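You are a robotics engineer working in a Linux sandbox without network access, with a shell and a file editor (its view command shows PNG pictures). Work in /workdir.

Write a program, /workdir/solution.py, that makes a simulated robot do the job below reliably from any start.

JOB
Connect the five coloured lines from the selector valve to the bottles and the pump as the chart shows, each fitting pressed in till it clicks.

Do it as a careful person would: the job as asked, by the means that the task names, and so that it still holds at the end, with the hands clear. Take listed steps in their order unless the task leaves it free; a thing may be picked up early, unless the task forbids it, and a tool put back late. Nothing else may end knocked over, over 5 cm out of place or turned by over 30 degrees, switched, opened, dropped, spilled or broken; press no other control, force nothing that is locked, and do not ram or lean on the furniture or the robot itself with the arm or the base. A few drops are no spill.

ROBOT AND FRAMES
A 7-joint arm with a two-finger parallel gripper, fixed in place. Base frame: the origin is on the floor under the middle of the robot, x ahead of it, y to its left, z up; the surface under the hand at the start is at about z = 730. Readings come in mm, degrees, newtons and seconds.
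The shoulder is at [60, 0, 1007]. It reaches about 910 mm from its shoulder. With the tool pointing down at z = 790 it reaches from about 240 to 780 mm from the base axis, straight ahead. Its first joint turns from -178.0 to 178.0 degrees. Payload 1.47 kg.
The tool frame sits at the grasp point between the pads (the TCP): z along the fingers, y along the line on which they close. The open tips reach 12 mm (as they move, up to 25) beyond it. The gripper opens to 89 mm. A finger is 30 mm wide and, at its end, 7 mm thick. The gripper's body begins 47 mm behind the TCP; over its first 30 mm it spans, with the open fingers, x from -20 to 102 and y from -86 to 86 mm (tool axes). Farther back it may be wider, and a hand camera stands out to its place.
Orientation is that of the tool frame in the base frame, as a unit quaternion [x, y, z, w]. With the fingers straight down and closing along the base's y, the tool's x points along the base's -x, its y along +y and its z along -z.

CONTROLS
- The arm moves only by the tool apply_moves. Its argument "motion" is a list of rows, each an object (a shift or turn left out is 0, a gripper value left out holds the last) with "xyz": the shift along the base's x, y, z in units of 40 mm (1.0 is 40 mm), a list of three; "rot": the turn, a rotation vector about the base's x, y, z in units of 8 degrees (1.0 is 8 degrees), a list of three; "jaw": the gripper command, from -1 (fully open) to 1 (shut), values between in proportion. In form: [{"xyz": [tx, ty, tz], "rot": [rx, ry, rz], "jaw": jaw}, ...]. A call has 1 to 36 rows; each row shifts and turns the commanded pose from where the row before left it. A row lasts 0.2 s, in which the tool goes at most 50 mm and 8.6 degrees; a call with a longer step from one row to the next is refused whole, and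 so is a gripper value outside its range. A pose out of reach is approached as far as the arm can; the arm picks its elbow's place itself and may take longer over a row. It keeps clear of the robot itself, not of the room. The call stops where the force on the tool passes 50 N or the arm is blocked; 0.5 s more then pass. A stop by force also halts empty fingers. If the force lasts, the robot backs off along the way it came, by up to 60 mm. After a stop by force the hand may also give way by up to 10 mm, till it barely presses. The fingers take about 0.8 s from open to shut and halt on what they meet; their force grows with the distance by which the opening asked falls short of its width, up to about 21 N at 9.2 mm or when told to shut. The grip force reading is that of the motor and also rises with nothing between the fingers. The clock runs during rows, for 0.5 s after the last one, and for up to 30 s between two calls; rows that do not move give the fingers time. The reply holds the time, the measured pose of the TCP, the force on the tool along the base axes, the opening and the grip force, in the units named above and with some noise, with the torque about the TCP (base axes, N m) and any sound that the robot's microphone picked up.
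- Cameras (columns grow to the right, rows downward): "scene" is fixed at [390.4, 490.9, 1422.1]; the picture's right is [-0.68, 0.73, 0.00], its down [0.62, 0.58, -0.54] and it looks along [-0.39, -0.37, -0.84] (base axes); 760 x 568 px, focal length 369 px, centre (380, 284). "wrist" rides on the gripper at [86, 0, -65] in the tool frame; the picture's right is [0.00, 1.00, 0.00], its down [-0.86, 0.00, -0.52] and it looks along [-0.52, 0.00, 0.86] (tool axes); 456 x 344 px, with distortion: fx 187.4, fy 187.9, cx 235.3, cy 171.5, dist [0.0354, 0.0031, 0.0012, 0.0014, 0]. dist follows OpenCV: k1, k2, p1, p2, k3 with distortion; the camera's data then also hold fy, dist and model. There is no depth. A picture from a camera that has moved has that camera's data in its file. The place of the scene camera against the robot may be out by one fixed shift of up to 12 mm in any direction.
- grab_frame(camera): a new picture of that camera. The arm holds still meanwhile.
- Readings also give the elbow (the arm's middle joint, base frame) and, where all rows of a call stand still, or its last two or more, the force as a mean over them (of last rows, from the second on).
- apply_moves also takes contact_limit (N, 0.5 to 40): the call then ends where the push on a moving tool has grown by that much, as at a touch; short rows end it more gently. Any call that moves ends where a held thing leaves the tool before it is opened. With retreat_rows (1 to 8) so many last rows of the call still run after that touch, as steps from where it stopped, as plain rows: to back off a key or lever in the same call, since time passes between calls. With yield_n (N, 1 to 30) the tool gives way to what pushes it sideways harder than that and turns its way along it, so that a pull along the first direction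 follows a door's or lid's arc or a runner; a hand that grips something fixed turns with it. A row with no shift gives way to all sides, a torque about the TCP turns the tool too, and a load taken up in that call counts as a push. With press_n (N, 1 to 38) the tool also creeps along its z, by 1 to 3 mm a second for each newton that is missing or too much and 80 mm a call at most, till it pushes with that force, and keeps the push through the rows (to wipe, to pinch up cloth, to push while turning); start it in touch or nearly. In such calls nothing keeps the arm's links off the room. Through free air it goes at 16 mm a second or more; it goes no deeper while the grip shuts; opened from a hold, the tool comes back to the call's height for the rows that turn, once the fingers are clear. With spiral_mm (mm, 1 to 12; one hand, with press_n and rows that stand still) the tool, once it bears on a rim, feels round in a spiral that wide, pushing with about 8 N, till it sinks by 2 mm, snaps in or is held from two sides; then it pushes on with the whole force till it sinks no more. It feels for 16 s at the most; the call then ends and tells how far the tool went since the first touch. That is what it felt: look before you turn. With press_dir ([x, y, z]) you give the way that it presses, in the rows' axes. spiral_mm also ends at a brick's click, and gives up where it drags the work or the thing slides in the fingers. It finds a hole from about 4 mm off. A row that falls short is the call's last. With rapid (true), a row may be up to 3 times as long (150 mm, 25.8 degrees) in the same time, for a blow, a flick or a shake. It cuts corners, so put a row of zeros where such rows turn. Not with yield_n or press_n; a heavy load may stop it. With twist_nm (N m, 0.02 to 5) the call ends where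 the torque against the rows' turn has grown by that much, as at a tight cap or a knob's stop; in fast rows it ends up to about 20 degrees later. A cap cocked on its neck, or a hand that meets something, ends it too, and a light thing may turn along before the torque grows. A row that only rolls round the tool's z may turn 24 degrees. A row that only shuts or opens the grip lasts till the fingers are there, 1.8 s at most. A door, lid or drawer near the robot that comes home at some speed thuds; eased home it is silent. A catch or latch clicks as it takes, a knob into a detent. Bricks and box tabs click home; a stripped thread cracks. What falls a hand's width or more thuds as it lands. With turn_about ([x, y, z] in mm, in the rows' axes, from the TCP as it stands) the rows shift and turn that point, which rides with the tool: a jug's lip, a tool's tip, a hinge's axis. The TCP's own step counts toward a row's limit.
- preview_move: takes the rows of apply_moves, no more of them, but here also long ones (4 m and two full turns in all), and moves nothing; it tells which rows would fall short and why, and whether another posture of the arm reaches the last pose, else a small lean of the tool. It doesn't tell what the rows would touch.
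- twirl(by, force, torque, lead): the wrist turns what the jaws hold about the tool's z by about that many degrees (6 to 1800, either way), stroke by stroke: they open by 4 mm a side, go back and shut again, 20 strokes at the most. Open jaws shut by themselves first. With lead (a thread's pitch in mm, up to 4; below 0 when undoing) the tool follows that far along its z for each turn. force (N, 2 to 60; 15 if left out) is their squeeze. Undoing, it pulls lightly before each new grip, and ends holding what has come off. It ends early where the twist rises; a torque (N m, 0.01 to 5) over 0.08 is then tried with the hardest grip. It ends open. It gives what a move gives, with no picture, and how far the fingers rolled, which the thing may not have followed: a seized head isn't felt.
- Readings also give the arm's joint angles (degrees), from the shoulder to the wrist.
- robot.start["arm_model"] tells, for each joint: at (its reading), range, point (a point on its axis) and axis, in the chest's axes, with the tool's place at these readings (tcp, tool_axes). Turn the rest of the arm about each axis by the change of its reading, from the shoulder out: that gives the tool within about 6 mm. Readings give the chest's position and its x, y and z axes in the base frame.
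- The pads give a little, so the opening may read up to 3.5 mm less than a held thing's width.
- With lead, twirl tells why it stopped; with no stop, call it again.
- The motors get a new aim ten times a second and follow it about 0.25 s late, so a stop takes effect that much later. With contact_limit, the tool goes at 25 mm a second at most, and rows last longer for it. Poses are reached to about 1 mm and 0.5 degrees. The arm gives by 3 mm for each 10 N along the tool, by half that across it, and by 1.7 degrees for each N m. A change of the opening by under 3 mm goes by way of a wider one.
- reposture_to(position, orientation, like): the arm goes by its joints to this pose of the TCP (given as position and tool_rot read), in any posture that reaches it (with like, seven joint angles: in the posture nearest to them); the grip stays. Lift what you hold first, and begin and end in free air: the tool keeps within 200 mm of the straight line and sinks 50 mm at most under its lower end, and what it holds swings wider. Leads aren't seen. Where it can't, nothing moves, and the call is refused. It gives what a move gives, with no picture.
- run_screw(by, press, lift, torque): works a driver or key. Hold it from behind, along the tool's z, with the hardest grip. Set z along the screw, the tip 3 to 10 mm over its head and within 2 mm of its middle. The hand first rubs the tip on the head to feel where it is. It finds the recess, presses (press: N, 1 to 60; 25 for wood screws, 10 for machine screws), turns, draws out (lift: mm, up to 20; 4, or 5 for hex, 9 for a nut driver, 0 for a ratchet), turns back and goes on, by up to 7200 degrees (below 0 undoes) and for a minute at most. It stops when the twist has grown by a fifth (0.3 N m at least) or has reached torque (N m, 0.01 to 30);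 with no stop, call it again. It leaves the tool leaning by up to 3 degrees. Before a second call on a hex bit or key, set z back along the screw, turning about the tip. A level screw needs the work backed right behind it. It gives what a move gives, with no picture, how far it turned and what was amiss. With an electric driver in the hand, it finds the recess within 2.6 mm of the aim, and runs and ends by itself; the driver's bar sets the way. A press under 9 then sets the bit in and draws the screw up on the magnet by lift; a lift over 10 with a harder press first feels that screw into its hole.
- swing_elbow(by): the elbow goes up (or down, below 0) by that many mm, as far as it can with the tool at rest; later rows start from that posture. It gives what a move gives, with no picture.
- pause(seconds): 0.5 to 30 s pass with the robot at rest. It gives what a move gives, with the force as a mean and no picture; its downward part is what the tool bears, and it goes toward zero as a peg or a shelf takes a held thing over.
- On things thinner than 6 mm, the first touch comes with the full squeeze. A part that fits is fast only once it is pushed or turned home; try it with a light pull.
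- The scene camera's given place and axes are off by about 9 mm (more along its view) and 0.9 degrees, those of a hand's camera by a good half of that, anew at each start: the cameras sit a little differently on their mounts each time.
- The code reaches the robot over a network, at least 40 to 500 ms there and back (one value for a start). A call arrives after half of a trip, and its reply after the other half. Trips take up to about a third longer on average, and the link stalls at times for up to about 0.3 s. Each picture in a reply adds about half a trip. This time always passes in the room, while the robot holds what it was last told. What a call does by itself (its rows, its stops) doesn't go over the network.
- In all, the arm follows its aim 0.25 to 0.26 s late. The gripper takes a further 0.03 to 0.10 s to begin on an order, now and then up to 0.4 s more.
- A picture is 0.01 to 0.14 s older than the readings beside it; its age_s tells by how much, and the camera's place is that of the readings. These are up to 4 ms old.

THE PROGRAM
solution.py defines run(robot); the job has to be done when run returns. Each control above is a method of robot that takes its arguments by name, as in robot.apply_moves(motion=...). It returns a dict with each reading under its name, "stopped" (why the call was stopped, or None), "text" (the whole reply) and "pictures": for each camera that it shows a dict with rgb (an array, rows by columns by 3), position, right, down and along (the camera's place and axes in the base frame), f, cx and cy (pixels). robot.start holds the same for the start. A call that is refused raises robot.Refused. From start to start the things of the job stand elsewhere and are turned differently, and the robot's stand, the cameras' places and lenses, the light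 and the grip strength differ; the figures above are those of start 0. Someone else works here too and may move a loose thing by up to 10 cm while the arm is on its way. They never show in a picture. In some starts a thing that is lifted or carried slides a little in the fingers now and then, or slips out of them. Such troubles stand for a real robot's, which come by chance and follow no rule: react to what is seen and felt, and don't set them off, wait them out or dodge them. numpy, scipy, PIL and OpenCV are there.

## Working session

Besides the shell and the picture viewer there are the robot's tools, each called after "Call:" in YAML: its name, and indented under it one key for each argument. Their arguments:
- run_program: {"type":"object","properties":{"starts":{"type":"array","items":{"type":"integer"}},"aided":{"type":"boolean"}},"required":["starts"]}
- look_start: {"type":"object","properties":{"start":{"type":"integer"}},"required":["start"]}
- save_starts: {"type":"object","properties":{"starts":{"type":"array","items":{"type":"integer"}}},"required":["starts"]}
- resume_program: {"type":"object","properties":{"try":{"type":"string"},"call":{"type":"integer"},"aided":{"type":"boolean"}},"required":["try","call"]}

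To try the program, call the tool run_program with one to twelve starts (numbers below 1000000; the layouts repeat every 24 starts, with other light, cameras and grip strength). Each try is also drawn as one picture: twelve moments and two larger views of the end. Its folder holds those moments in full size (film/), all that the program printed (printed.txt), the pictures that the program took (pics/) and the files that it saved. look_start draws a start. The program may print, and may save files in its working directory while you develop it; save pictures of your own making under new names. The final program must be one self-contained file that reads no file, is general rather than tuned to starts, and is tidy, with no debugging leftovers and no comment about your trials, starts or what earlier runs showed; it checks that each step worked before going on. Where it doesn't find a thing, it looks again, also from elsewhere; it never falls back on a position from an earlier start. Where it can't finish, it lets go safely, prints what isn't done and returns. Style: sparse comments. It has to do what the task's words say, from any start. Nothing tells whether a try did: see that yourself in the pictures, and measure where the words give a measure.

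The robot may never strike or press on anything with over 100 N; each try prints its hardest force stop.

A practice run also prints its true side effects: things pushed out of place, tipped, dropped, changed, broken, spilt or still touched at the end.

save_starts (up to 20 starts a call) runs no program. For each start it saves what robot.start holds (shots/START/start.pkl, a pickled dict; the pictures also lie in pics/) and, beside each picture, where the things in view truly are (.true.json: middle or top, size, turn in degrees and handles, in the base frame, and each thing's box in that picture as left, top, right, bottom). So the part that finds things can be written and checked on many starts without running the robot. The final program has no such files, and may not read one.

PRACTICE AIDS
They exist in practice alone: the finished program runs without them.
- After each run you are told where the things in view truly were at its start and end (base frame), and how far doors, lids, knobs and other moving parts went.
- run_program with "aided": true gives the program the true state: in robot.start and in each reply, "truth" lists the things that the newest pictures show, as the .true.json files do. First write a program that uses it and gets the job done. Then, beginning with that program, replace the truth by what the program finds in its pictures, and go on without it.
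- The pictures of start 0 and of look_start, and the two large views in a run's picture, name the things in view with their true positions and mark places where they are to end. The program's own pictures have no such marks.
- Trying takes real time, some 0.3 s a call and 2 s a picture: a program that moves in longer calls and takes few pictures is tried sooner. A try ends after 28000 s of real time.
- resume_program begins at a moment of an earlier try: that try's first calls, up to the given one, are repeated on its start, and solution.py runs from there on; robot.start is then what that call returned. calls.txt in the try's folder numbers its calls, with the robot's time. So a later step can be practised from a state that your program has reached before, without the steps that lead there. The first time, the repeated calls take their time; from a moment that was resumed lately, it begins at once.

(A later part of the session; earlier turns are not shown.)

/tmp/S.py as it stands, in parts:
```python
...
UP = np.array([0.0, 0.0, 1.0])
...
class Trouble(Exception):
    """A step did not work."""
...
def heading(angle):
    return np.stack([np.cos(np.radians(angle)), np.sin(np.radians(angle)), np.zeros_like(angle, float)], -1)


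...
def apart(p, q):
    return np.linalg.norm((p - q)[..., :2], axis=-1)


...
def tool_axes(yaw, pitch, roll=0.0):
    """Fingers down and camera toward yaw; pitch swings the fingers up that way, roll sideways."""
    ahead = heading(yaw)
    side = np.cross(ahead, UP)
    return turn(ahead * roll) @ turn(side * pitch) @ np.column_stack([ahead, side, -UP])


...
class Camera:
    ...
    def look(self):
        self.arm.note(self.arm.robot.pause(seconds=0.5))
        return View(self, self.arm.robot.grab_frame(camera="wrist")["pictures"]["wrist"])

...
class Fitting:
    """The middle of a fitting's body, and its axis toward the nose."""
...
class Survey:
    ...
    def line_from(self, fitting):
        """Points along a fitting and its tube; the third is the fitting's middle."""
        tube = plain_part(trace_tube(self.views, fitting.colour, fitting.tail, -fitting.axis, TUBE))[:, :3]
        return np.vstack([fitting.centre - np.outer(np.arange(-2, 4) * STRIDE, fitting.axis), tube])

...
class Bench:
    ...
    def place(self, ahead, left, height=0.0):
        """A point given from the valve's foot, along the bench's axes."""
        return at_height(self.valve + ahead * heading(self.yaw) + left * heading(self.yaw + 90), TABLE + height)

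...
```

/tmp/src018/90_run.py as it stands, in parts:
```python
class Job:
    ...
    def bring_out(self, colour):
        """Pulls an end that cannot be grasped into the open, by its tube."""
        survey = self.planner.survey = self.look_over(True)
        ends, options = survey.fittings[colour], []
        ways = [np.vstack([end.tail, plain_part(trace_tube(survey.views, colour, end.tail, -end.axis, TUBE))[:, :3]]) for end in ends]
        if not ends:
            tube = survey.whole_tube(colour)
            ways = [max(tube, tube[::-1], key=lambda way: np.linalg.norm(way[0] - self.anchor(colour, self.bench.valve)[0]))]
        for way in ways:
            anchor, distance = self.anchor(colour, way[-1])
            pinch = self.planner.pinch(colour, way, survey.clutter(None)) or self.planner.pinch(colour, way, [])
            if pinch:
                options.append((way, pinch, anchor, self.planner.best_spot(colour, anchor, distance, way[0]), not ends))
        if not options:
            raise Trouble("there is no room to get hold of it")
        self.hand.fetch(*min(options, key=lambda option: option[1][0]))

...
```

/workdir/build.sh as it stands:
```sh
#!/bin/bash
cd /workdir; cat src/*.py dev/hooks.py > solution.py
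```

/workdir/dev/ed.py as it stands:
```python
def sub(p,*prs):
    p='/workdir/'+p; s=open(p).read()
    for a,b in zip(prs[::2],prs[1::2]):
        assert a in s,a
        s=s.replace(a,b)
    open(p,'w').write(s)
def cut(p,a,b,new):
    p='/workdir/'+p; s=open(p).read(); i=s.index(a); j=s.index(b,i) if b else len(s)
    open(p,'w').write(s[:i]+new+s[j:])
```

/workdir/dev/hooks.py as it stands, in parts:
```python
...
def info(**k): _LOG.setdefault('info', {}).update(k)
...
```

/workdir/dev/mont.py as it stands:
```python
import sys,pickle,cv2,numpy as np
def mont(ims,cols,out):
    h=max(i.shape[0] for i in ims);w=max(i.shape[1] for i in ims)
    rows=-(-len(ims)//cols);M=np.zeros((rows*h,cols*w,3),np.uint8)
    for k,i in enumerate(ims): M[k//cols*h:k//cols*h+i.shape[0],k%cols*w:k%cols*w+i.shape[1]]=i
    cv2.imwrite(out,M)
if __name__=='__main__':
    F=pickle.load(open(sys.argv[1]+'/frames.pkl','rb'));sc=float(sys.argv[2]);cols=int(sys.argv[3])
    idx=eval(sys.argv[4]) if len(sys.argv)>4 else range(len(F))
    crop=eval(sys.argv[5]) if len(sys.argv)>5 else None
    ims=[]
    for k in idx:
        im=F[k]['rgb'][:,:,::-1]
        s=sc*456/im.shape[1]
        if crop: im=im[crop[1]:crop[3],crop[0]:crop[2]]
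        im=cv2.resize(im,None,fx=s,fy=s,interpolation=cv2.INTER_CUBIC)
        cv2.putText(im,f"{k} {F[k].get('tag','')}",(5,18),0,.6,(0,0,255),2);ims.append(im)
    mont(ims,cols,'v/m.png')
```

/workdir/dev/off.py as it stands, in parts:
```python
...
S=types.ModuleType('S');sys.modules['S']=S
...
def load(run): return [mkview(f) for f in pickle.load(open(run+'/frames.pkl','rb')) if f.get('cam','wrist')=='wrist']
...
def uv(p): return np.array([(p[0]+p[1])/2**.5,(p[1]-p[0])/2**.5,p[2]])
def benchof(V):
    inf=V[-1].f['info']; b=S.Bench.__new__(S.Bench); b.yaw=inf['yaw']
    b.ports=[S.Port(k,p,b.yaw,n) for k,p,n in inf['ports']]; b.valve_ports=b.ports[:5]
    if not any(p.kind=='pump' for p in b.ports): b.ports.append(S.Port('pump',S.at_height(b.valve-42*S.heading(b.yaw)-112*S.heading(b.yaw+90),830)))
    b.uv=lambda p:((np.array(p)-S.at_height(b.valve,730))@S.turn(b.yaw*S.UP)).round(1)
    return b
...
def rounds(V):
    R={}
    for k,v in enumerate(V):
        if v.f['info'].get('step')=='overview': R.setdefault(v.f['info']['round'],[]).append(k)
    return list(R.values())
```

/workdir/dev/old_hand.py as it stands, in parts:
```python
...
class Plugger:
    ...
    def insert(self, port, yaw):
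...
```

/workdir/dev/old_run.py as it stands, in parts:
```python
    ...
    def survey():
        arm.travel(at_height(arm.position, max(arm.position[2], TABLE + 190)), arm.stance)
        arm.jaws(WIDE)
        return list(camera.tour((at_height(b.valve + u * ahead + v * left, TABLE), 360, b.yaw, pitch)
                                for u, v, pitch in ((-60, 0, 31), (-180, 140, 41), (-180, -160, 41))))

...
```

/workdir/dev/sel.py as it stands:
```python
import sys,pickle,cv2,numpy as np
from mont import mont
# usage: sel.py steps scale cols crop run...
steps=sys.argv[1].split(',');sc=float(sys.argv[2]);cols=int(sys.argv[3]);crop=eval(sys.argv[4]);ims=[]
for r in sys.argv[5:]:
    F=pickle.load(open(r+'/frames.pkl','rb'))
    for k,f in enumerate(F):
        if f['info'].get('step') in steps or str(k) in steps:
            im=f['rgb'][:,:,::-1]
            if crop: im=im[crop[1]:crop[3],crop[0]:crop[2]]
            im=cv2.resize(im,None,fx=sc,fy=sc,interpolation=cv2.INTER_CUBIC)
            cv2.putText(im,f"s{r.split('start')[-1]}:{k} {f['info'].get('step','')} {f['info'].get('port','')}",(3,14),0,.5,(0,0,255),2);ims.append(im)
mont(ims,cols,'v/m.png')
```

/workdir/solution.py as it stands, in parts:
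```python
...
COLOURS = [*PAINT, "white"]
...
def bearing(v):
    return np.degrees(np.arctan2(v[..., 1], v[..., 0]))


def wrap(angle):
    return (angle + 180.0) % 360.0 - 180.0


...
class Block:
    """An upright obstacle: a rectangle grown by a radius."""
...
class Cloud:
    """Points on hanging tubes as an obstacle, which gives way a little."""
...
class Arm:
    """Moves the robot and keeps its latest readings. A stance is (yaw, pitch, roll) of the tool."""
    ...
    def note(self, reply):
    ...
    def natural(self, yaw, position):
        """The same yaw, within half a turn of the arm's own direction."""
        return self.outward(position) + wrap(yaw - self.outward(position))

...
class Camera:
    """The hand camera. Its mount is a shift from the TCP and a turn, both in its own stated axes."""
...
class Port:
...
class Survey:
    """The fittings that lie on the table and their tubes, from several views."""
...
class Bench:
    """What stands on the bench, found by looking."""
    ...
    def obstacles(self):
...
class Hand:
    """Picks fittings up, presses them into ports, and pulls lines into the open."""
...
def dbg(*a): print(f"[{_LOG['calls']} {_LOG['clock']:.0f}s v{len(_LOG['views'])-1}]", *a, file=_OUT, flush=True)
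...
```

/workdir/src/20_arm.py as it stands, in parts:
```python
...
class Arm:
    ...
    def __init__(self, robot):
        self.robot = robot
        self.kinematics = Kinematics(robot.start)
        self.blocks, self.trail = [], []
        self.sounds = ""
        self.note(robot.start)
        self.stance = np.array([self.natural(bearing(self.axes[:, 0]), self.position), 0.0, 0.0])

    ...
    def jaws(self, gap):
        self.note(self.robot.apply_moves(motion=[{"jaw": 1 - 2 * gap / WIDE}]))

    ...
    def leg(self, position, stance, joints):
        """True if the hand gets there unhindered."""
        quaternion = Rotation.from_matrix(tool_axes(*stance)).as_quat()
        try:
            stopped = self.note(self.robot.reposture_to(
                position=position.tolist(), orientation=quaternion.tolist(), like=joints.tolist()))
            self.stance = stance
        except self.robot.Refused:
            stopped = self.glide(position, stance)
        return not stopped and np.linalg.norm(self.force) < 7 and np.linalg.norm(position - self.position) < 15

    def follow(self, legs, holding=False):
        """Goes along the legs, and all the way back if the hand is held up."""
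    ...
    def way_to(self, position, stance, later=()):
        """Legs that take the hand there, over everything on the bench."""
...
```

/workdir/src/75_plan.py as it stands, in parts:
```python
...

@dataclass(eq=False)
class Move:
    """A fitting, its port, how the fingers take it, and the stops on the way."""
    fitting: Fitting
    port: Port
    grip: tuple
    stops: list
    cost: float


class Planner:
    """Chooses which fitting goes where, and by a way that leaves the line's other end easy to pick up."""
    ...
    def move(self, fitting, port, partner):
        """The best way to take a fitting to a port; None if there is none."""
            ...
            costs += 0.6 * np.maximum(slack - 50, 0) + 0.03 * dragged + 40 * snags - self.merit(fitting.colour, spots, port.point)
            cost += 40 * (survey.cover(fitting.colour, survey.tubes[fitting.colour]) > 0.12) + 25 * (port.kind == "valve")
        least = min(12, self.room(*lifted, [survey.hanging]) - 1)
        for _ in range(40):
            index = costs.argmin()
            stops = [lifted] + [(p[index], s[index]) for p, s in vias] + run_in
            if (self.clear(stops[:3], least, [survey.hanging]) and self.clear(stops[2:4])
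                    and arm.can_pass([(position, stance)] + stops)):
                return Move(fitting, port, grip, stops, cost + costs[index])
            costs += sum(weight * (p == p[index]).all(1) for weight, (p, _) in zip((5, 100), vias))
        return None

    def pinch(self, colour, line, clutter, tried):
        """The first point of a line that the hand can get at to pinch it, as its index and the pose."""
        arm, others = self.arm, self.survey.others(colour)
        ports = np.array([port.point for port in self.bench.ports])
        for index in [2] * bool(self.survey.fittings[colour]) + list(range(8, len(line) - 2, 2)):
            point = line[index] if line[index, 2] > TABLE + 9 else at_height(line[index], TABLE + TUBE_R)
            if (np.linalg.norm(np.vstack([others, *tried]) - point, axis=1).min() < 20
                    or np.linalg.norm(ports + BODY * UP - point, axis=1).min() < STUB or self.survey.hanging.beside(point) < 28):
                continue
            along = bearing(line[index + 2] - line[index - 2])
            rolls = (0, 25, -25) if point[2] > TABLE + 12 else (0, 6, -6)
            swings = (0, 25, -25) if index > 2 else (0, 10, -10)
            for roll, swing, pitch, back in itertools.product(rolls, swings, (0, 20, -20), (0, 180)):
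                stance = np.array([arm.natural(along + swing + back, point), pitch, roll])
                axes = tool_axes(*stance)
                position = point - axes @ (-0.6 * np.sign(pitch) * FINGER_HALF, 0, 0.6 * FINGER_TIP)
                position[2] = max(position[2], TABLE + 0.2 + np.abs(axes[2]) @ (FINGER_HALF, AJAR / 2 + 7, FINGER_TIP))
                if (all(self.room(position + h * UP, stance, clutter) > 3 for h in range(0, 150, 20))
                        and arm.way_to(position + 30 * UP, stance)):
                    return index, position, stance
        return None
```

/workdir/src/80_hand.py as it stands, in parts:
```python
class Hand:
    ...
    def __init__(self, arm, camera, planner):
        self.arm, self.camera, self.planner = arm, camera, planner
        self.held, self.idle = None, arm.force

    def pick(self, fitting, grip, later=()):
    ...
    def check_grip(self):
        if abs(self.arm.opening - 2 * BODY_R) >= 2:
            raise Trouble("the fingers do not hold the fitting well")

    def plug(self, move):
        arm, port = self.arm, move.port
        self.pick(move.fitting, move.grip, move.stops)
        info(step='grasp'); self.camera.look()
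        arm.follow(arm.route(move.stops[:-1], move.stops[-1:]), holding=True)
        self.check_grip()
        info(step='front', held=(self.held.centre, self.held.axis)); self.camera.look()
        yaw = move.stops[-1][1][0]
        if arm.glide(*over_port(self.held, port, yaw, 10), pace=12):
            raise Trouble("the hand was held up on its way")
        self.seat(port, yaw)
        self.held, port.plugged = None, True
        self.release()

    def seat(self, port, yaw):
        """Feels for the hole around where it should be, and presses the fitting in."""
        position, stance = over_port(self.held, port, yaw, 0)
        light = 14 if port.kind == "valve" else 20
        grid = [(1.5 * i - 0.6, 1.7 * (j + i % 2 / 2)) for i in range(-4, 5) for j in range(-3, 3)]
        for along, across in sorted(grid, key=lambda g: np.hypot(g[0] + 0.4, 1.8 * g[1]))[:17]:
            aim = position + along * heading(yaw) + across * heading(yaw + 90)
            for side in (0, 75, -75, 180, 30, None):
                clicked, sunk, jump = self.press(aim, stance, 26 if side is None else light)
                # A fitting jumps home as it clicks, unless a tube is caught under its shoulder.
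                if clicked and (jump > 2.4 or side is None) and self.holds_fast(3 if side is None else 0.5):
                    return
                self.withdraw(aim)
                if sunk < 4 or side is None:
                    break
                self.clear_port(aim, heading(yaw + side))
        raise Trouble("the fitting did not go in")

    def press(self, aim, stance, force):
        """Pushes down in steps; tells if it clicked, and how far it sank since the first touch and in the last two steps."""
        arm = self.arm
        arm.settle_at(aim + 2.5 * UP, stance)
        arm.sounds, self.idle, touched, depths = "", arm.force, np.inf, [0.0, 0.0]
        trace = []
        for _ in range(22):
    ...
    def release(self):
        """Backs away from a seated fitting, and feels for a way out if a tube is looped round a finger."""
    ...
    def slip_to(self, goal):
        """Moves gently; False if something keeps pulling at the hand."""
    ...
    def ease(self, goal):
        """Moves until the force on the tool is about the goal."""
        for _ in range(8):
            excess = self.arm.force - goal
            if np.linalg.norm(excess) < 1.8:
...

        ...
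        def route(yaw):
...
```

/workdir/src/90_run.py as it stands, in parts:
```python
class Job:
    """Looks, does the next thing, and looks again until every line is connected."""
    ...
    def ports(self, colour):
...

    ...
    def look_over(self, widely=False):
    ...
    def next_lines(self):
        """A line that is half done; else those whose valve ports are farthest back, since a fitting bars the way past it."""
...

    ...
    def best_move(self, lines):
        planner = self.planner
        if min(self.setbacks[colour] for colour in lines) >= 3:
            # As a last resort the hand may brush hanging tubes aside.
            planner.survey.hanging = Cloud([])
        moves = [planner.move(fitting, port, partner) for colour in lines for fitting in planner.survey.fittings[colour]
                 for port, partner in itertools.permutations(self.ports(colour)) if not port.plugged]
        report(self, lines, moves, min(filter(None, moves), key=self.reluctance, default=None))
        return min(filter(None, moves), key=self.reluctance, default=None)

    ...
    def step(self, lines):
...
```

```bash
cd /workdir && python3 - <<'P'
import sys; sys.path.insert(0,'dev')
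from ed import *
sub('src/90_run.py','''        planner = self.planner
        if min(self.setbacks[colour] for colour in lines) >= 3:
            # As a last resort the hand may brush hanging tubes aside.
            planner.survey.hanging = Cloud([])
        moves = [planner.move(fitting, port, partner) for colour in lines for fitting in planner.survey.fittings[colour]
                 for port, partner in itertools.permutations(self.ports(colour)) if not port.plugged]
''','''        planner = self.planner
        last_resort = min(self.setbacks[colour] for colour in lines) >= 3
        if last_resort:
            planner.survey.hanging = Cloud([])
        moves = [planner.move(fitting, port, partner) for colour in lines for fitting in planner.survey.fittings[colour]
                 for port, partner in itertools.permutations(self.ports(colour))
                 if not port.plugged and (last_resort or not doubles_back(fitting, partner))]
''')
sub('src/75_plan.py','''@dataclass(eq=False)
class Move:''','''def doubles_back(fitting, port):
    """True if the tube leaves the fitting away from its plugged end; carried so, it winds round a finger."""
    return port.plugged and abs(wrap(bearing(port.point - fitting.centre) - bearing(fitting.axis))) < 75


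@dataclass(eq=False)
class Move:''')
P
cat > dev/t_job.py <<'P'
# resume build: t_job.py run call steps
from off import *
import re
r,call,steps=sys.argv[1],int(sys.argv[2]),int(sys.argv[3]); V=load(r); b=benchof(V); s=int(r.split('start')[-1]); R=rounds(V)
st=pickle.load(open(f'shots/{s%24}/start.pkl','rb')); st={a:st[a] for a in ('arm_model','chest position','tool_rot')}
for p in b.ports:
    v=b.uv(p.point)[1]; p.colour=dict(zip('12345','blue red white yellow green'.split())).get(p.name) or min(((-265,'yellow'),(-198,'green'),(-112,'white'),(120,'red'),(205,'blue')),key=lambda t:abs(t[0]-v))[1]
for l in open(r+'/dbg.txt'):
    if int(l[1:].split()[0])>call: break
    m=re.search(r'MOVE (\w+) (\w+)',l)
    if m: last=[p for p in b.ports if (p.colour,p.name)==m.groups()][0]
    if '] home' in l: last.plugged=True
b.blocks=b.obstacles(); z=S.Planner(None,b,S.Survey([V[k] for k in R[0]],b,dict.fromkeys(S.COLOURS,2))).zone; f=V[-1].f
D=dict(st=st,yaw=b.yaw,ports=[vars(p) for p in b.ports],zone=vars(z),cam=dict(mount=f['mount'],nominal=f['nominal'],place=(f['position']-f['p'])@f['R'],sight=f['along']@f['R']))
os.system('./build.sh')
open('solution.py','a').write(f'''
_D=_pickle.loads({pickle.dumps(D)!r})
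def _run(robot):
    real=robot.start; robot.start=dict(real,**_D['st']); arm=Arm(robot); arm.note(real)
    x,y,z=arm.axes.T; arm.stance=np.array([arm.natural(bearing(y)+90,arm.position),np.degrees(np.arctan2(x[2],-z[2])),0.])
    cam=Camera.__new__(Camera); vars(cam).update(_D['cam'],arm=arm)
    b=Bench.__new__(Bench); b.yaw=_D['yaw']; b.ports=[Port(**p) for p in _D['ports']]; b.valve_ports=b.ports[:5]; b.blocks=b.obstacles(); arm.blocks=list(b.blocks)
    j=Job.__new__(Job); j.arm,j.camera,j.bench=arm,cam,b; j.setbacks,j.misses,j.tried=dict.fromkeys(COLOURS,0),[],[]
    j.planner=Planner(arm,b,j.look_over()); j.planner.zone=Block(**_D['zone']); j.hand=Hand(arm,cam,j.planner)
    for _ in range({steps}):
        if j.next_lines(): j.step(j.next_lines()); j.planner.survey=j.look_over()
''')
P
python3 dev/t_job.py runs/033_start4008 722 3
```

```text
(no output)
```

Call:
resume_program:
  try: "033_start4008"
  call: 722

```text
start 4008: the program ran to its end; ended at 1198 s after 234 calls; force stops 0; side effects: none; picture: runs/041_start4008/film.png
truly, at the start (base frame, mm): red line middle [60.0, 425.0, 732.0]; red fitting middle [-88.0, 559.0, 736.0], turned 48.0 degrees; red fitting middle [208.0, 290.0, 736.0], turned 48.0 degrees; white line middle [133.0, 443.0, 732.0]; white fitting middle [-15.0, 577.0, 736.0], turned 48.0 degrees; white fitting middle [282.0, 309.0, 736.0], turned 48.0 degrees; yellow line middle [102.0, 498.0, 732.0]; yellow fitting middle [-40.0, 639.0, 736.0], turned 45.0 degrees; yellow fitting middle [243.0, 356.0, 736.0], turned 45.0 degrees; blue line middle [136.0, 515.0, 732.0]; blue fitting middle [-5.0, 657.0, 736.0], turned 45.0 degrees; blue fitting middle [278.0, 374.0, 736.0], turned 45.0 degrees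; green line middle [151.0, 562.0, 732.0]; green fitting middle [7.0, 701.0, 736.0], turned 46.0 degrees; green fitting middle [294.0, 422.0, 736.0], turned 46.0 degrees
truly, at the end (base frame, mm): red line middle [230.0, 649.0, 853.0]; red fitting middle [155.0, 685.0, 850.0], turned 67.0 degrees; red fitting middle [220.0, 631.0, 800.0], turned -113.0 degrees; white line middle [325.0, 585.0, 890.0]; white fitting middle [264.0, 624.0, 800.0], turned 54.0 degrees; white fitting middle [287.0, 489.0, 840.0], turned -140.0 degrees; yellow line middle [357.0, 469.0, 857.0]; yellow fitting middle [271.0, 580.0, 800.0], turned 54.0 degrees; yellow fitting middle [353.0, 339.0, 850.0], turned -167.0 degrees; blue line middle [76.0, 616.0, 798.0]; blue fitting middle [60.0, 526.0, 736.0], turned 179.0 degrees; blue fitting middle [95.0, 745.0, 852.0], turned -107.0 degrees; green line middle [148.0, 578.0, 732.0]; green fitting middle [14.0, 726.0, 736.0], turned 45.0 degrees; green fitting middle [285.0, 431.0, 736.0], turned 46.0 degrees
blue line: the hand was held up on its way
blue line: the fingers came down on something
```

```bash
cd /workdir; cat runs/041_start4008/dbg.txt runs/041_start4008/printed.txt | cut -c1-220
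```

```text
[14 937s v2] seen {'blue': [([-90, 216, 5], 27, 0, 0.85)]}
[48 973s v9] seen {'blue': [([-90, 215, 6], 27, 0, 0.84)]}
[68 1002s v10] pinch 2 54 [ 21.   686.42 755.2 ] [252.39   0.     0.  ] 13.0 [ 1.18 -0.03  3.11] True
[93 1033s v10] TROUBLE the hand was held up on its way
[118 1061s v13] seen {'blue': []}
[152 1096s v20] seen {'blue': []}
[168 1121s v21] pinch 8 63 [ 32.72 651.1  755.2 ] [218.98   0.     0.  ] 2.7 [-0.18 -0.17 -0.02] False
[204 1161s v25] seen {'blue': [([-187, 62, 12], -171, -28, 0.64)]}
[204 1161s v25] MOVE blue 1 grip (20, 0) hi [-159, 67, 77] via [-145, 70, 80] front [-130, 75, 109] yaw -28
[216 1178s v27] close 0.51 [-0.62 -0.66 -0.42] -16
[216 1178s v27] fresh 0.6 [-0.18 -0.2  -0.01] -28 -28
[217 1180s v27] TROUBLE the fingers came down on something
[234 1198s v30] real time 212 cpu 28 MB 335
blue line: the hand was held up on its way
blue line: the fingers came down on something
```

```bash
cd /workdir && cat > solution.py <<'P'
def run(robot):
    print([(t['name'],t.get('centre'),t.get('tilt'),t.get('foot_top_z')) for t in robot.grab_frame(camera='scene')['truth'] if 'blue fit' in t['name']])
P
python3 - <<'P'
import pickle,numpy as np
L=pickle.load(open('/workdir/runs/041_start4008/log.pkl','rb'))['notes']
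for n in L:
    if 64<=n[0]<=96: print(n[0],n[1],n[3],n[4],n[5],np.round(n[6]))
P
python3 dev/sel.py 1,10,12,21,22,24 1 3 0 runs/041_start4008 || cat dev/sel.py
```

```text
64 reposture_to [21.5, 686.0, 784.4] [0.0, -0.3, 0.3] 22.7 [  84.   57.   15.   62.  -14.   62. -153.]
65 pause [20.9, 686.8, 785.9] [-0.04, -0.02, -0.13] 22.7 [  85.   57.   15.   62.  -14.   63. -152.]
67 apply_moves [21.5, 686.6, 758.0] [-0.28, 1.24, 2.77] 22.5 [  84.   60.   15.   62.  -15.   60. -152.]
68 apply_moves [22.2, 686.6, 757.7] [1.18, -0.03, 3.11] 13.0 [  84.   60.   15.   62.  -15.   60. -152.]
69 apply_moves [20.7, 686.6, 780.4] [-0.25, 0.22, -0.59] 13.0 [  86.   58.   14.   61.  -13.   63. -154.]
70 reposture_to [20.6, 686.4, 785.9] [0.2, 0.1, 0.2] 12.5 [  86.   57.   14.   62.  -13.   62. -153.]
71 reposture_to [42.0, 616.5, 780.2] [0.8, 0.3, -0.1] 12.5 [  79.   42.   15.   90.  -13.   50. -153.]
72 reposture_to [63.9, 544.5, 774.1] [0.6, 1.0, 0.3] 12.5 [  74.   31.   17.  110.  -13.   41. -154.]
73 reposture_to [85.3, 474.4, 768.8] [-0.4, 2.4, 0.1] 12.5 [  68.   21.   19.  127.  -12.   33. -156.]
74 reposture_to [86.3, 474.7, 768.9] [-0.2, 0.7, 0.0] 12.8 [  70.   21.   16.  127.  -11.   33. -140.]
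75 reposture_to [85.7, 474.7, 769.1] [0.0, 0.6, 0.8] 12.8 [  73.   21.   14.  127.   -9.   33. -123.]
76 reposture_to [85.7, 474.8, 769.5] [0.1, 1.0, 0.2] 12.8 [  78.   20.    9.  127.   -5.   33. -107.]
77 reposture_to [86.1, 475.2, 769.1] [-0.3, 1.7, 0.2] 12.8 [ 80.  20.   6. 127.  -4.  33. -90.]
78 reposture_to [85.4, 475.1, 768.9] [1.3, 0.8, -0.6] 12.8 [ 88.  20.  -1. 128.   0.  32. -74.]
79 reposture_to [85.3, 475.6, 769.5] [-0.7, 2.8, 1.7] 12.8 [ 90.  20.  -3. 127.   2.  32. -57.]
80 reposture_to [84.8, 476.8, 770.5] [-0.9, 4.3, 1.4] 12.8 [ 89.  20.  -2. 127.   1.  32. -38.]
81 reposture_to [84.7, 478.8, 772.3] [-0.2, 8.3, 2.5] 12.8 [ 92.  20.  -5. 126.   2.  33. -21.]
82 apply_moves [85.9, 473.0, 767.2] [-0.56, 4.67, 1.32] 12.8 [ 88.  20.  -1. 128.   1.  32. -38.]
83 reposture_to [85.0, 474.7, 768.7] [0.2, 0.0, -0.3] 12.3 [ 88.  20.  -1. 128.   1.  32. -57.]
84 reposture_to [85.2, 474.0, 768.4] [-0.1, -0.3, -0.2] 12.3 [ 87.  20.   0. 128.   0.  32. -74.]
85 reposture_to [85.2, 474.4, 768.4] [-0.2, -1.1, -0.6] 12.3 [ 83.  20.   4. 128.  -3.  32. -90.]
86 reposture_to [85.3, 474.7, 768.7] [-0.5, -0.1, -0.6] 12.3 [  79.   20.    8.  128.   -5.   32. -107.]
87 reposture_to [85.5, 474.7, 768.7] [0.8, 0.4, 0.7] 12.7 [  75.   21.   12.  127.   -8.   33. -124.]
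88 reposture_to [86.0, 474.3, 768.9] [0.1, 0.6, 0.3] 12.7 [  71.   21.   15.  127.  -10.   33. -140.]
89 reposture_to [85.2, 474.2, 768.8] [0.4, 1.0, -0.8] 12.7 [  67.   22.   19.  127.  -13.   33. -156.]
90 reposture_to [63.8, 545.1, 774.3] [-0.8, -0.9, -0.6] 12.7 [  72.   31.   19.  110.  -16.   41. -152.]
91 reposture_to [42.6, 616.0, 779.4] [0.4, -0.5, 0.0] 12.7 [  80.   42.   15.   90.  -14.   50. -153.]
92 reposture_to [20.7, 686.9, 785.3] [-0.2, 0.3, -0.1] 12.7 [  85.   58.   15.   61.  -14.   63. -153.]
93 reposture_to [20.8, 686.9, 780.4] [0.0, 0.3, 0.0] 12.7 [  85.   58.   15.   61.  -15.   62. -153.]
94 apply_moves [20.9, 686.9, 780.3] [-0.15, 0.15, -0.15] 22.9 [  85.   58.   15.   61.  -15.   62. -153.]
95 apply_moves [20.5, 687.4, 825.7] [-0.17, 0.12, -0.27] 22.9 [  84.   55.   16.   59.  -14.   67. -153.]
96 reposture_to [20.2, 687.3, 872.0] [0.2, 0.8, -0.4] 22.9 [  85.   53.   17.   55.  -14.   74. -153.]
```

Call:
resume_program:
  try: "033_start4008"
  call: 722
  aided: true

```text
start 4008: the program ran to its end; ended at 922 s after 1 calls; force stops 0; side effects: none; picture: runs/042_start4008/film.png
truly, at the start (base frame, mm): red line middle [60.0, 425.0, 732.0]; red fitting middle [-88.0, 559.0, 736.0], turned 48.0 degrees; red fitting middle [208.0, 290.0, 736.0], turned 48.0 degrees; white line middle [133.0, 443.0, 732.0]; white fitting middle [-15.0, 577.0, 736.0], turned 48.0 degrees; white fitting middle [282.0, 309.0, 736.0], turned 48.0 degrees; yellow line middle [102.0, 498.0, 732.0]; yellow fitting middle [-40.0, 639.0, 736.0], turned 45.0 degrees; yellow fitting middle [243.0, 356.0, 736.0], turned 45.0 degrees; blue line middle [136.0, 515.0, 732.0]; blue fitting middle [-5.0, 657.0, 736.0], turned 45.0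 degrees; blue fitting middle [278.0, 374.0, 736.0], turned 45.0 degrees; green line middle [151.0, 562.0, 732.0]; green fitting middle [7.0, 701.0, 736.0], turned 46.0 degrees; green fitting middle [294.0, 422.0, 736.0], turned 46.0 degrees
truly, at the end (base frame, mm): red line middle [230.0, 649.0, 853.0]; red fitting middle [155.0, 685.0, 850.0], turned 67.0 degrees; red fitting middle [220.0, 631.0, 800.0], turned -113.0 degrees; white line middle [325.0, 585.0, 890.0]; white fitting middle [264.0, 624.0, 800.0], turned 54.0 degrees; white fitting middle [287.0, 489.0, 840.0], turned -140.0 degrees; yellow line middle [357.0, 469.0, 857.0]; yellow fitting middle [271.0, 580.0, 800.0], turned 54.0 degrees; yellow fitting middle [353.0, 339.0, 850.0], turned -167.0 degrees; blue line middle [40.0, 691.0, 817.0]; blue fitting middle [21.0, 688.0, 736.0], turned -18.0 degrees; blue fitting middle [95.0, 746.0, 850.0], turned -111.0 degrees; green line middle [150.0, 574.0, 732.0]; green fitting middle [16.0, 722.0, 736.0], turned 47.0 degrees; green fitting middle [288.0, 429.0, 736.0], turned 47.0 degrees; manifold cover middle [-25.0, 902.0, 739.0], turned -45.0 degrees
[('blue fitting', [21.0, 688.0, 736.0], 90, [727.0, 745.0]), ('blue fitting', [95.0, 746.0, 850.0], 3, [830.0, 871.0])]
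```

View /workdir/v/m.png

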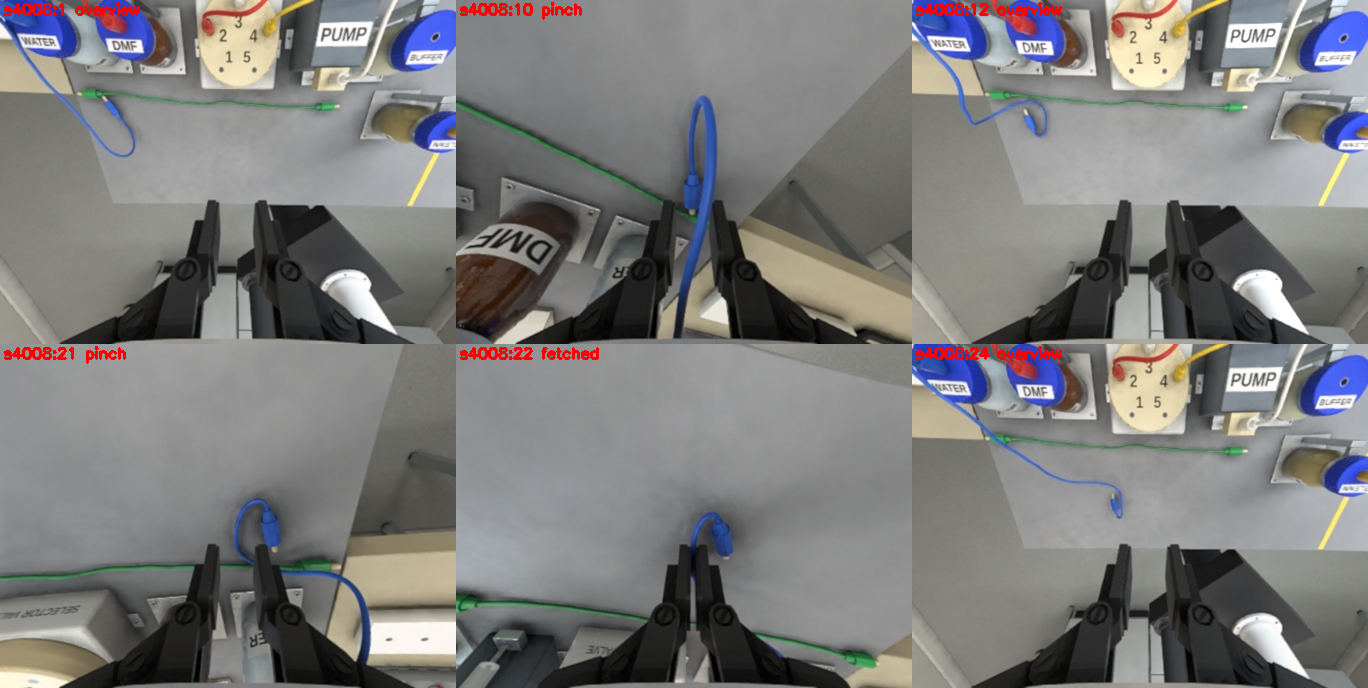

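```bash
cd /workdir && cat dev/sel.py; ls runs/041_start4008/film
```

```text
import sys,pickle,cv2,numpy as np
from mont import mont
# usage: sel.py steps scale cols crop run...
steps=sys.argv[1].split(',');sc=float(sys.argv[2]);cols=int(sys.argv[3]);crop=eval(sys.argv[4]);ims=[]
for r in sys.argv[5:]:
    F=pickle.load(open(r+'/frames.pkl','rb'))
    for k,f in enumerate(F):
        if f['info'].get('step') in steps or str(k) in steps:
            im=f['rgb'][:,:,::-1]
            if crop: im=im[crop[1]:crop[3],crop[0]:crop[2]]
            im=cv2.resize(im,None,fx=sc,fy=sc,interpolation=cv2.INTER_CUBIC)
            cv2.putText(im,f"s{r.split('start')[-1]}:{k} {f['info'].get('step','')} {f['info'].get('port','')}",(3,14),0,.5,(0,0,255),2);ims.append(im)
mont(ims,cols,'v/m.png')
00_0s.png
01_44s.png
02_77s.png
03_138s.png
04_192s.png
05_294s.png
06_405s.png
07_588s.png
08_687s.png
09_856s.png
10_1001s.png
11_1198s.png
```

```bash
cd /workdir && grep -n "class Port" -A12 src/40_ports.py && python3 - <<'P'
import sys; sys.path.insert(0,'dev')
from ed import *
sub('src/90_run.py','''        planner = self.planner
        last_resort = min(self.setbacks[colour] for colour in lines) >= 3
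        if last_resort:
            planner.survey.hanging = Cloud([])
        moves = [planner.move(fitting, port, partner) for colour in lines for fitting in planner.survey.fittings[colour]
                 for port, partner in itertools.permutations(self.ports(colour))
                 if not port.plugged and (last_resort or not doubles_back(fitting, partner))]
''','''        survey = self.planner.survey
        fittings = [fitting for colour in lines for fitting in survey.fittings[colour]]
        if min(self.setbacks[colour] for colour in lines) < 3:
            fittings = [fitting for fitting in fittings if not doubles_back(survey.line_from(fitting), 2)]
        else:
            # As a last resort the hand may brush hanging tubes aside.
            survey.hanging = Cloud([])
        moves = [self.planner.move(fitting, port, partner) for fitting in fittings
                 for port, partner in itertools.permutations(self.ports(fitting.colour)) if not port.plugged]
''')
cut('src/75_plan.py','def doubles_back','@dataclass(eq=False)\nclass Move','''def doubles_back(line, index):
    """True if the line comes back over this point of itself; taken there, it would wind round a finger."""
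    return (apart(line[index + 5:], line[index]) < 16).any()


''')
sub('src/75_plan.py','''            if (np.linalg.norm(np.vstack([others, *tried]) - point, axis=1).min() < 20
''','''            if (np.linalg.norm(np.vstack([others, *tried]) - point, axis=1).min() < 20 or doubles_back(line, index)
''')
P
cat > dev/own.py <<'P'
from off import *
import re,ast
for r in sys.argv[1:]:
    V=load(r); b=benchof(V); b.blocks=b.obstacles(); R=rounds(V); N=pickle.load(open(r+'/log.pkl','rb'))['notes']; out=[]
    for l in open(r+'/dbg.txt'):
        if '] seen' in l:
            seen=ast.literal_eval(l.split('seen ')[1]); call=int(l[1:].split()[0])
            vs=[[V[k] for k in rr] for rr in R if V[rr[-1]].f['call']<=call][-1]
            sv=S.Survey.__new__(S.Survey); sv.views,sv.blocks=vs,b.blocks
            for c in seen:
                for u,a,*_ in seen[c]:
                    line=sv.line_from(S.Fitting(c,b.place(*u),S.heading(a+b.yaw))); d=S.apart(line[7:],line[2]).min(initial=99)
                    if d<27: out.append((c,u,a,round(d)))
    F=sorted(round(float(np.linalg.norm(x[4])),1) for x in N if x[1]=='reposture_to')[-3:]
    print(r[5:],F,out,flush=True)
P
(python3 dev/own.py runs/029_* runs/033_start400[4-7] > /tmp/a.txt &  python3 dev/own.py runs/030_* runs/033_start400[89] runs/033_start401* > /tmp/b.txt; wait); cat /tmp/a.txt /tmp/b.txt
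```

```text
2:class Port:
3-    kind: str
4-    point: np.ndarray
5-    yaw: float = 0.0
6-    name: str = ""
7-    colour: str = ""
8-    plugged: bool = False
9-
10-
11-def face_mask(rgb, kind):
12-    """Pixels in the colour of the face around a port: blue on bottles, beige elsewhere."""
13-    r, g, b = np.moveaxis(rgb, -1, 0)
14-    if kind == "bottle":
029_start3025 [1.9, 1.9, 2.1] []
029_start3038 [1.9, 1.9, 2.1] []
029_start3043 [1.7, 1.7, 2.1] []
029_start3047 [1.9, 1.9, 2.1] []
029_start3104 [1.8, 1.9, 2.1] []
029_start3116 [1.8, 1.8, 1.8] []
029_start3118 [2.0, 2.2, 2.2] []
029_start99 [1.8, 1.8, 2.0] []
033_start4004 [1.8, 1.9, 2.1] []
033_start4005 [1.8, 1.9, 2.0] []
033_start4006 [1.8, 1.9, 2.1] []
033_start4007 [1.7, 1.8, 1.8] []
030_start104 [1.7, 1.9, 2.0] []
030_start106 [1.9, 1.9, 2.2] []
030_start3118 [2.0, 2.2, 2.7] []
030_start34 [2.0, 2.0, 2.1] []
030_start4000 [1.8, 1.8, 2.2] []
030_start4001 [1.9, 1.9, 2.0] []
030_start4002 [1.7, 1.7, 1.8] []
030_start4003 [2.0, 2.0, 2.1] []
033_start4008 [2.9, 3.3, 6.8] [('blue', [-90, 216, 5], 27, 9)]
033_start4009 [1.7, 1.8, 2.0] []
033_start4010 [1.7, 1.8, 1.9] []
033_start4011 [1.6, 1.7, 1.8] []
```

```bash
cd /workdir && head -1 src/40_ports.py && python3 - <<'P'
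import sys; sys.path.insert(0,'dev')
from ed import *
sub('src/75_plan.py','''    """A fitting, its port, how the fingers take it, and the stops on the way."""
    fitting: Fitting
    port: Port
''','''    """A fitting, its port and that of its other end, how the fingers take it, and the stops on the way."""
    fitting: Fitting
    port: Port
    partner: Port
''','Move(fitting, port, grip,','Move(fitting, port, partner, grip,')
sub('src/20_arm.py','''        self.sounds = ""
''','''        self.sounds, self.strain = "", 0.0
''','''        return not stopped and np.linalg.norm(self.force) < 7''','''        self.strain = max(self.strain, np.linalg.norm(self.force))
        return not stopped and np.linalg.norm(self.force) < 7''')
sub('src/80_hand.py','''        self.held, self.idle = None, arm.force
''','''        self.held, self.idle, self.ways_in = None, arm.force, {}
''','''        self.held, port.plugged = None, True
        self.release()
''','''        self.held, port.plugged = None, True
        self.ways_in[port] = move.stops[3:-1] + [(arm.position, arm.stance)]
        self.release()
        # A tug at the tube draws its other end partly out.
        tugged, arm.strain = arm.strain > 4.5, 0.0
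        if tugged and move.partner.plugged:
            self.press_again(move.partner)

    def press_again(self, port):
        """Goes back to a seated fitting by the way that it came, and presses it home."""
        arm = self.arm
        first, *stops, (position, stance) = self.ways_in[port]
        stops.append((position - 50 * tool_axes(*stance)[:, 2], stance))
        dbg('TROUBLE press again', port.name)
        arm.follow(arm.way_to(*first, stops))
        arm.follow(arm.route(stops, [(position, stance)]))
        info(step='again'); self.camera.look()
        if not self.slip_to(position + 3 * UP):
            raise Trouble("the hand was held up on its way")
        arm.jaws(0)
        dbg('again', arm.position - position, arm.force, arm.opening)
        self.check_grip()
        self.ease(self.idle + 13 * UP)
        dbg('again', arm.position - position, arm.force, arm.opening)
        self.ease(self.idle + UP)
        self.release()
''')
open('dev/hooks.py','a').write('''if 5000 <= _N < 5100:
    _pick = Hand.pick
    def _pk(self, *a): _pick(self, *a); self.arm.strain = 9
    Hand.pick = _pk
''')
P
python3 dev/rp.py 033_4008:7; python3 dev/t_job.py runs/033_start4008 722 2
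```

```text
@dataclass(eq=False)
033_4008:7 [('b', [-90, 216])] 1.1
    blue 216 1 (20, 0) 8 [-106, 192, 77] [-110, 175, 80]
```

Call:
resume_program:
  try: "033_start4008"
  call: 722

```text
start 4008: the program ran to its end; ended at 1146 s after 182 calls; force stops 0; side effects: none; picture: runs/043_start4008/film.png
truly, at the start (base frame, mm): red line middle [60.0, 425.0, 732.0]; red fitting middle [-88.0, 559.0, 736.0], turned 48.0 degrees; red fitting middle [208.0, 290.0, 736.0], turned 48.0 degrees; white line middle [133.0, 443.0, 732.0]; white fitting middle [-15.0, 577.0, 736.0], turned 48.0 degrees; white fitting middle [282.0, 309.0, 736.0], turned 48.0 degrees; yellow line middle [102.0, 498.0, 732.0]; yellow fitting middle [-40.0, 639.0, 736.0], turned 45.0 degrees; yellow fitting middle [243.0, 356.0, 736.0], turned 45.0 degrees; blue line middle [136.0, 515.0, 732.0]; blue fitting middle [-5.0, 657.0, 736.0], turned 45.0 degrees; blue fitting middle [278.0, 374.0, 736.0], turned 45.0 degrees; green line middle [151.0, 562.0, 732.0]; green fitting middle [7.0, 701.0, 736.0], turned 46.0 degrees; green fitting middle [294.0, 422.0, 736.0], turned 46.0 degrees
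truly, at the end (base frame, mm): red line middle [230.0, 649.0, 853.0]; red fitting middle [155.0, 685.0, 850.0], turned 67.0 degrees; red fitting middle [220.0, 631.0, 800.0], turned -113.0 degrees; white line middle [325.0, 585.0, 890.0]; white fitting middle [264.0, 624.0, 800.0], turned 54.0 degrees; white fitting middle [287.0, 489.0, 840.0], turned -140.0 degrees; yellow line middle [357.0, 469.0, 857.0]; yellow fitting middle [271.0, 580.0, 800.0], turned 54.0 degrees; yellow fitting middle [353.0, 339.0, 850.0], turned -167.0 degrees; blue line middle [144.0, 647.0, 878.0]; blue fitting middle [199.0, 592.0, 800.0], turned 60.0 degrees; blue fitting middle [95.0, 745.0, 850.0], turned -108.0 degrees; green line middle [150.0, 574.0, 732.0]; green fitting middle [16.0, 722.0, 736.0], turned 47.0 degrees; green fitting middle [288.0, 429.0, 736.0], turned 47.0 degrees
```

```bash
cd /workdir; cat runs/043_start4008/dbg.txt runs/043_start4008/printed.txt | cut -c1-220
```

```text
[14 936s v2] seen {'blue': [([-90, 216, 5], 27, 0, 0.85)]}
[48 972s v9] seen {'blue': [([-90, 215, 6], 27, 0, 0.84)]}
[56 986s v10] pinch 22 61 [ -3.97 621.77 811.94] [63.91  0.    0.  ] 2.3 [-0.19 -0.07 -0.09] True
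[80 1012s v14] seen {'blue': [([-131, 165, 6], 91, 0, 0.87)]}
[80 1012s v14] MOVE blue 1 grip (20, 0) hi [-138, 128, 77] via [-145, 105, 80] front [-142, 36, 117] yaw -7
[93 1030s v16] close 0.88 [-1.08  0.01 -0.77] 0
[93 1030s v16] fresh 0.85 [-0.4  -0.11 -0.34] 0 0
[97 1037s v16] touch [-0.03 -0.23 -0.04] [-0.15  0.12 -0.03]
[98 1039s v16] grasp [ 0.07 -0.23 -0.04] [-0.18 -0.09  0.14] 12.3
[134 1084s v18] heard snap
[134 1084s v18] press -0.6/0.3 -0.1/3.8 0.3/5.5 3.6/3.9 4.0/4.7 4.8/7.6 5.5/9.0 6.3/10.9 10.2/8.8 [-0.29 -0.12] 12.3
[144 1098s v18] pull [-0.27  1.51 -4.42] 1.2
[152 1109s v18] home [ 0.36 -1.26 12.22] -0.4
[169 1134s v18] posture [ 91.   2.   3. 120.  -0.  38.   0.] [78.4, 2.3, 16.2, 120.2, -1.0, 37.4, 1.0]
[170 1136s v18] posture [ 96.   3.   2. 118. -10.  41.  26.] [80.9, 3.0, 17.1, 117.7, -11.6, 41.0, 27.4]
[182 1146s v21] real time 188 cpu 16 MB 326
```

```bash
cd /workdir && ./build.sh
```

```text
(no output)
```

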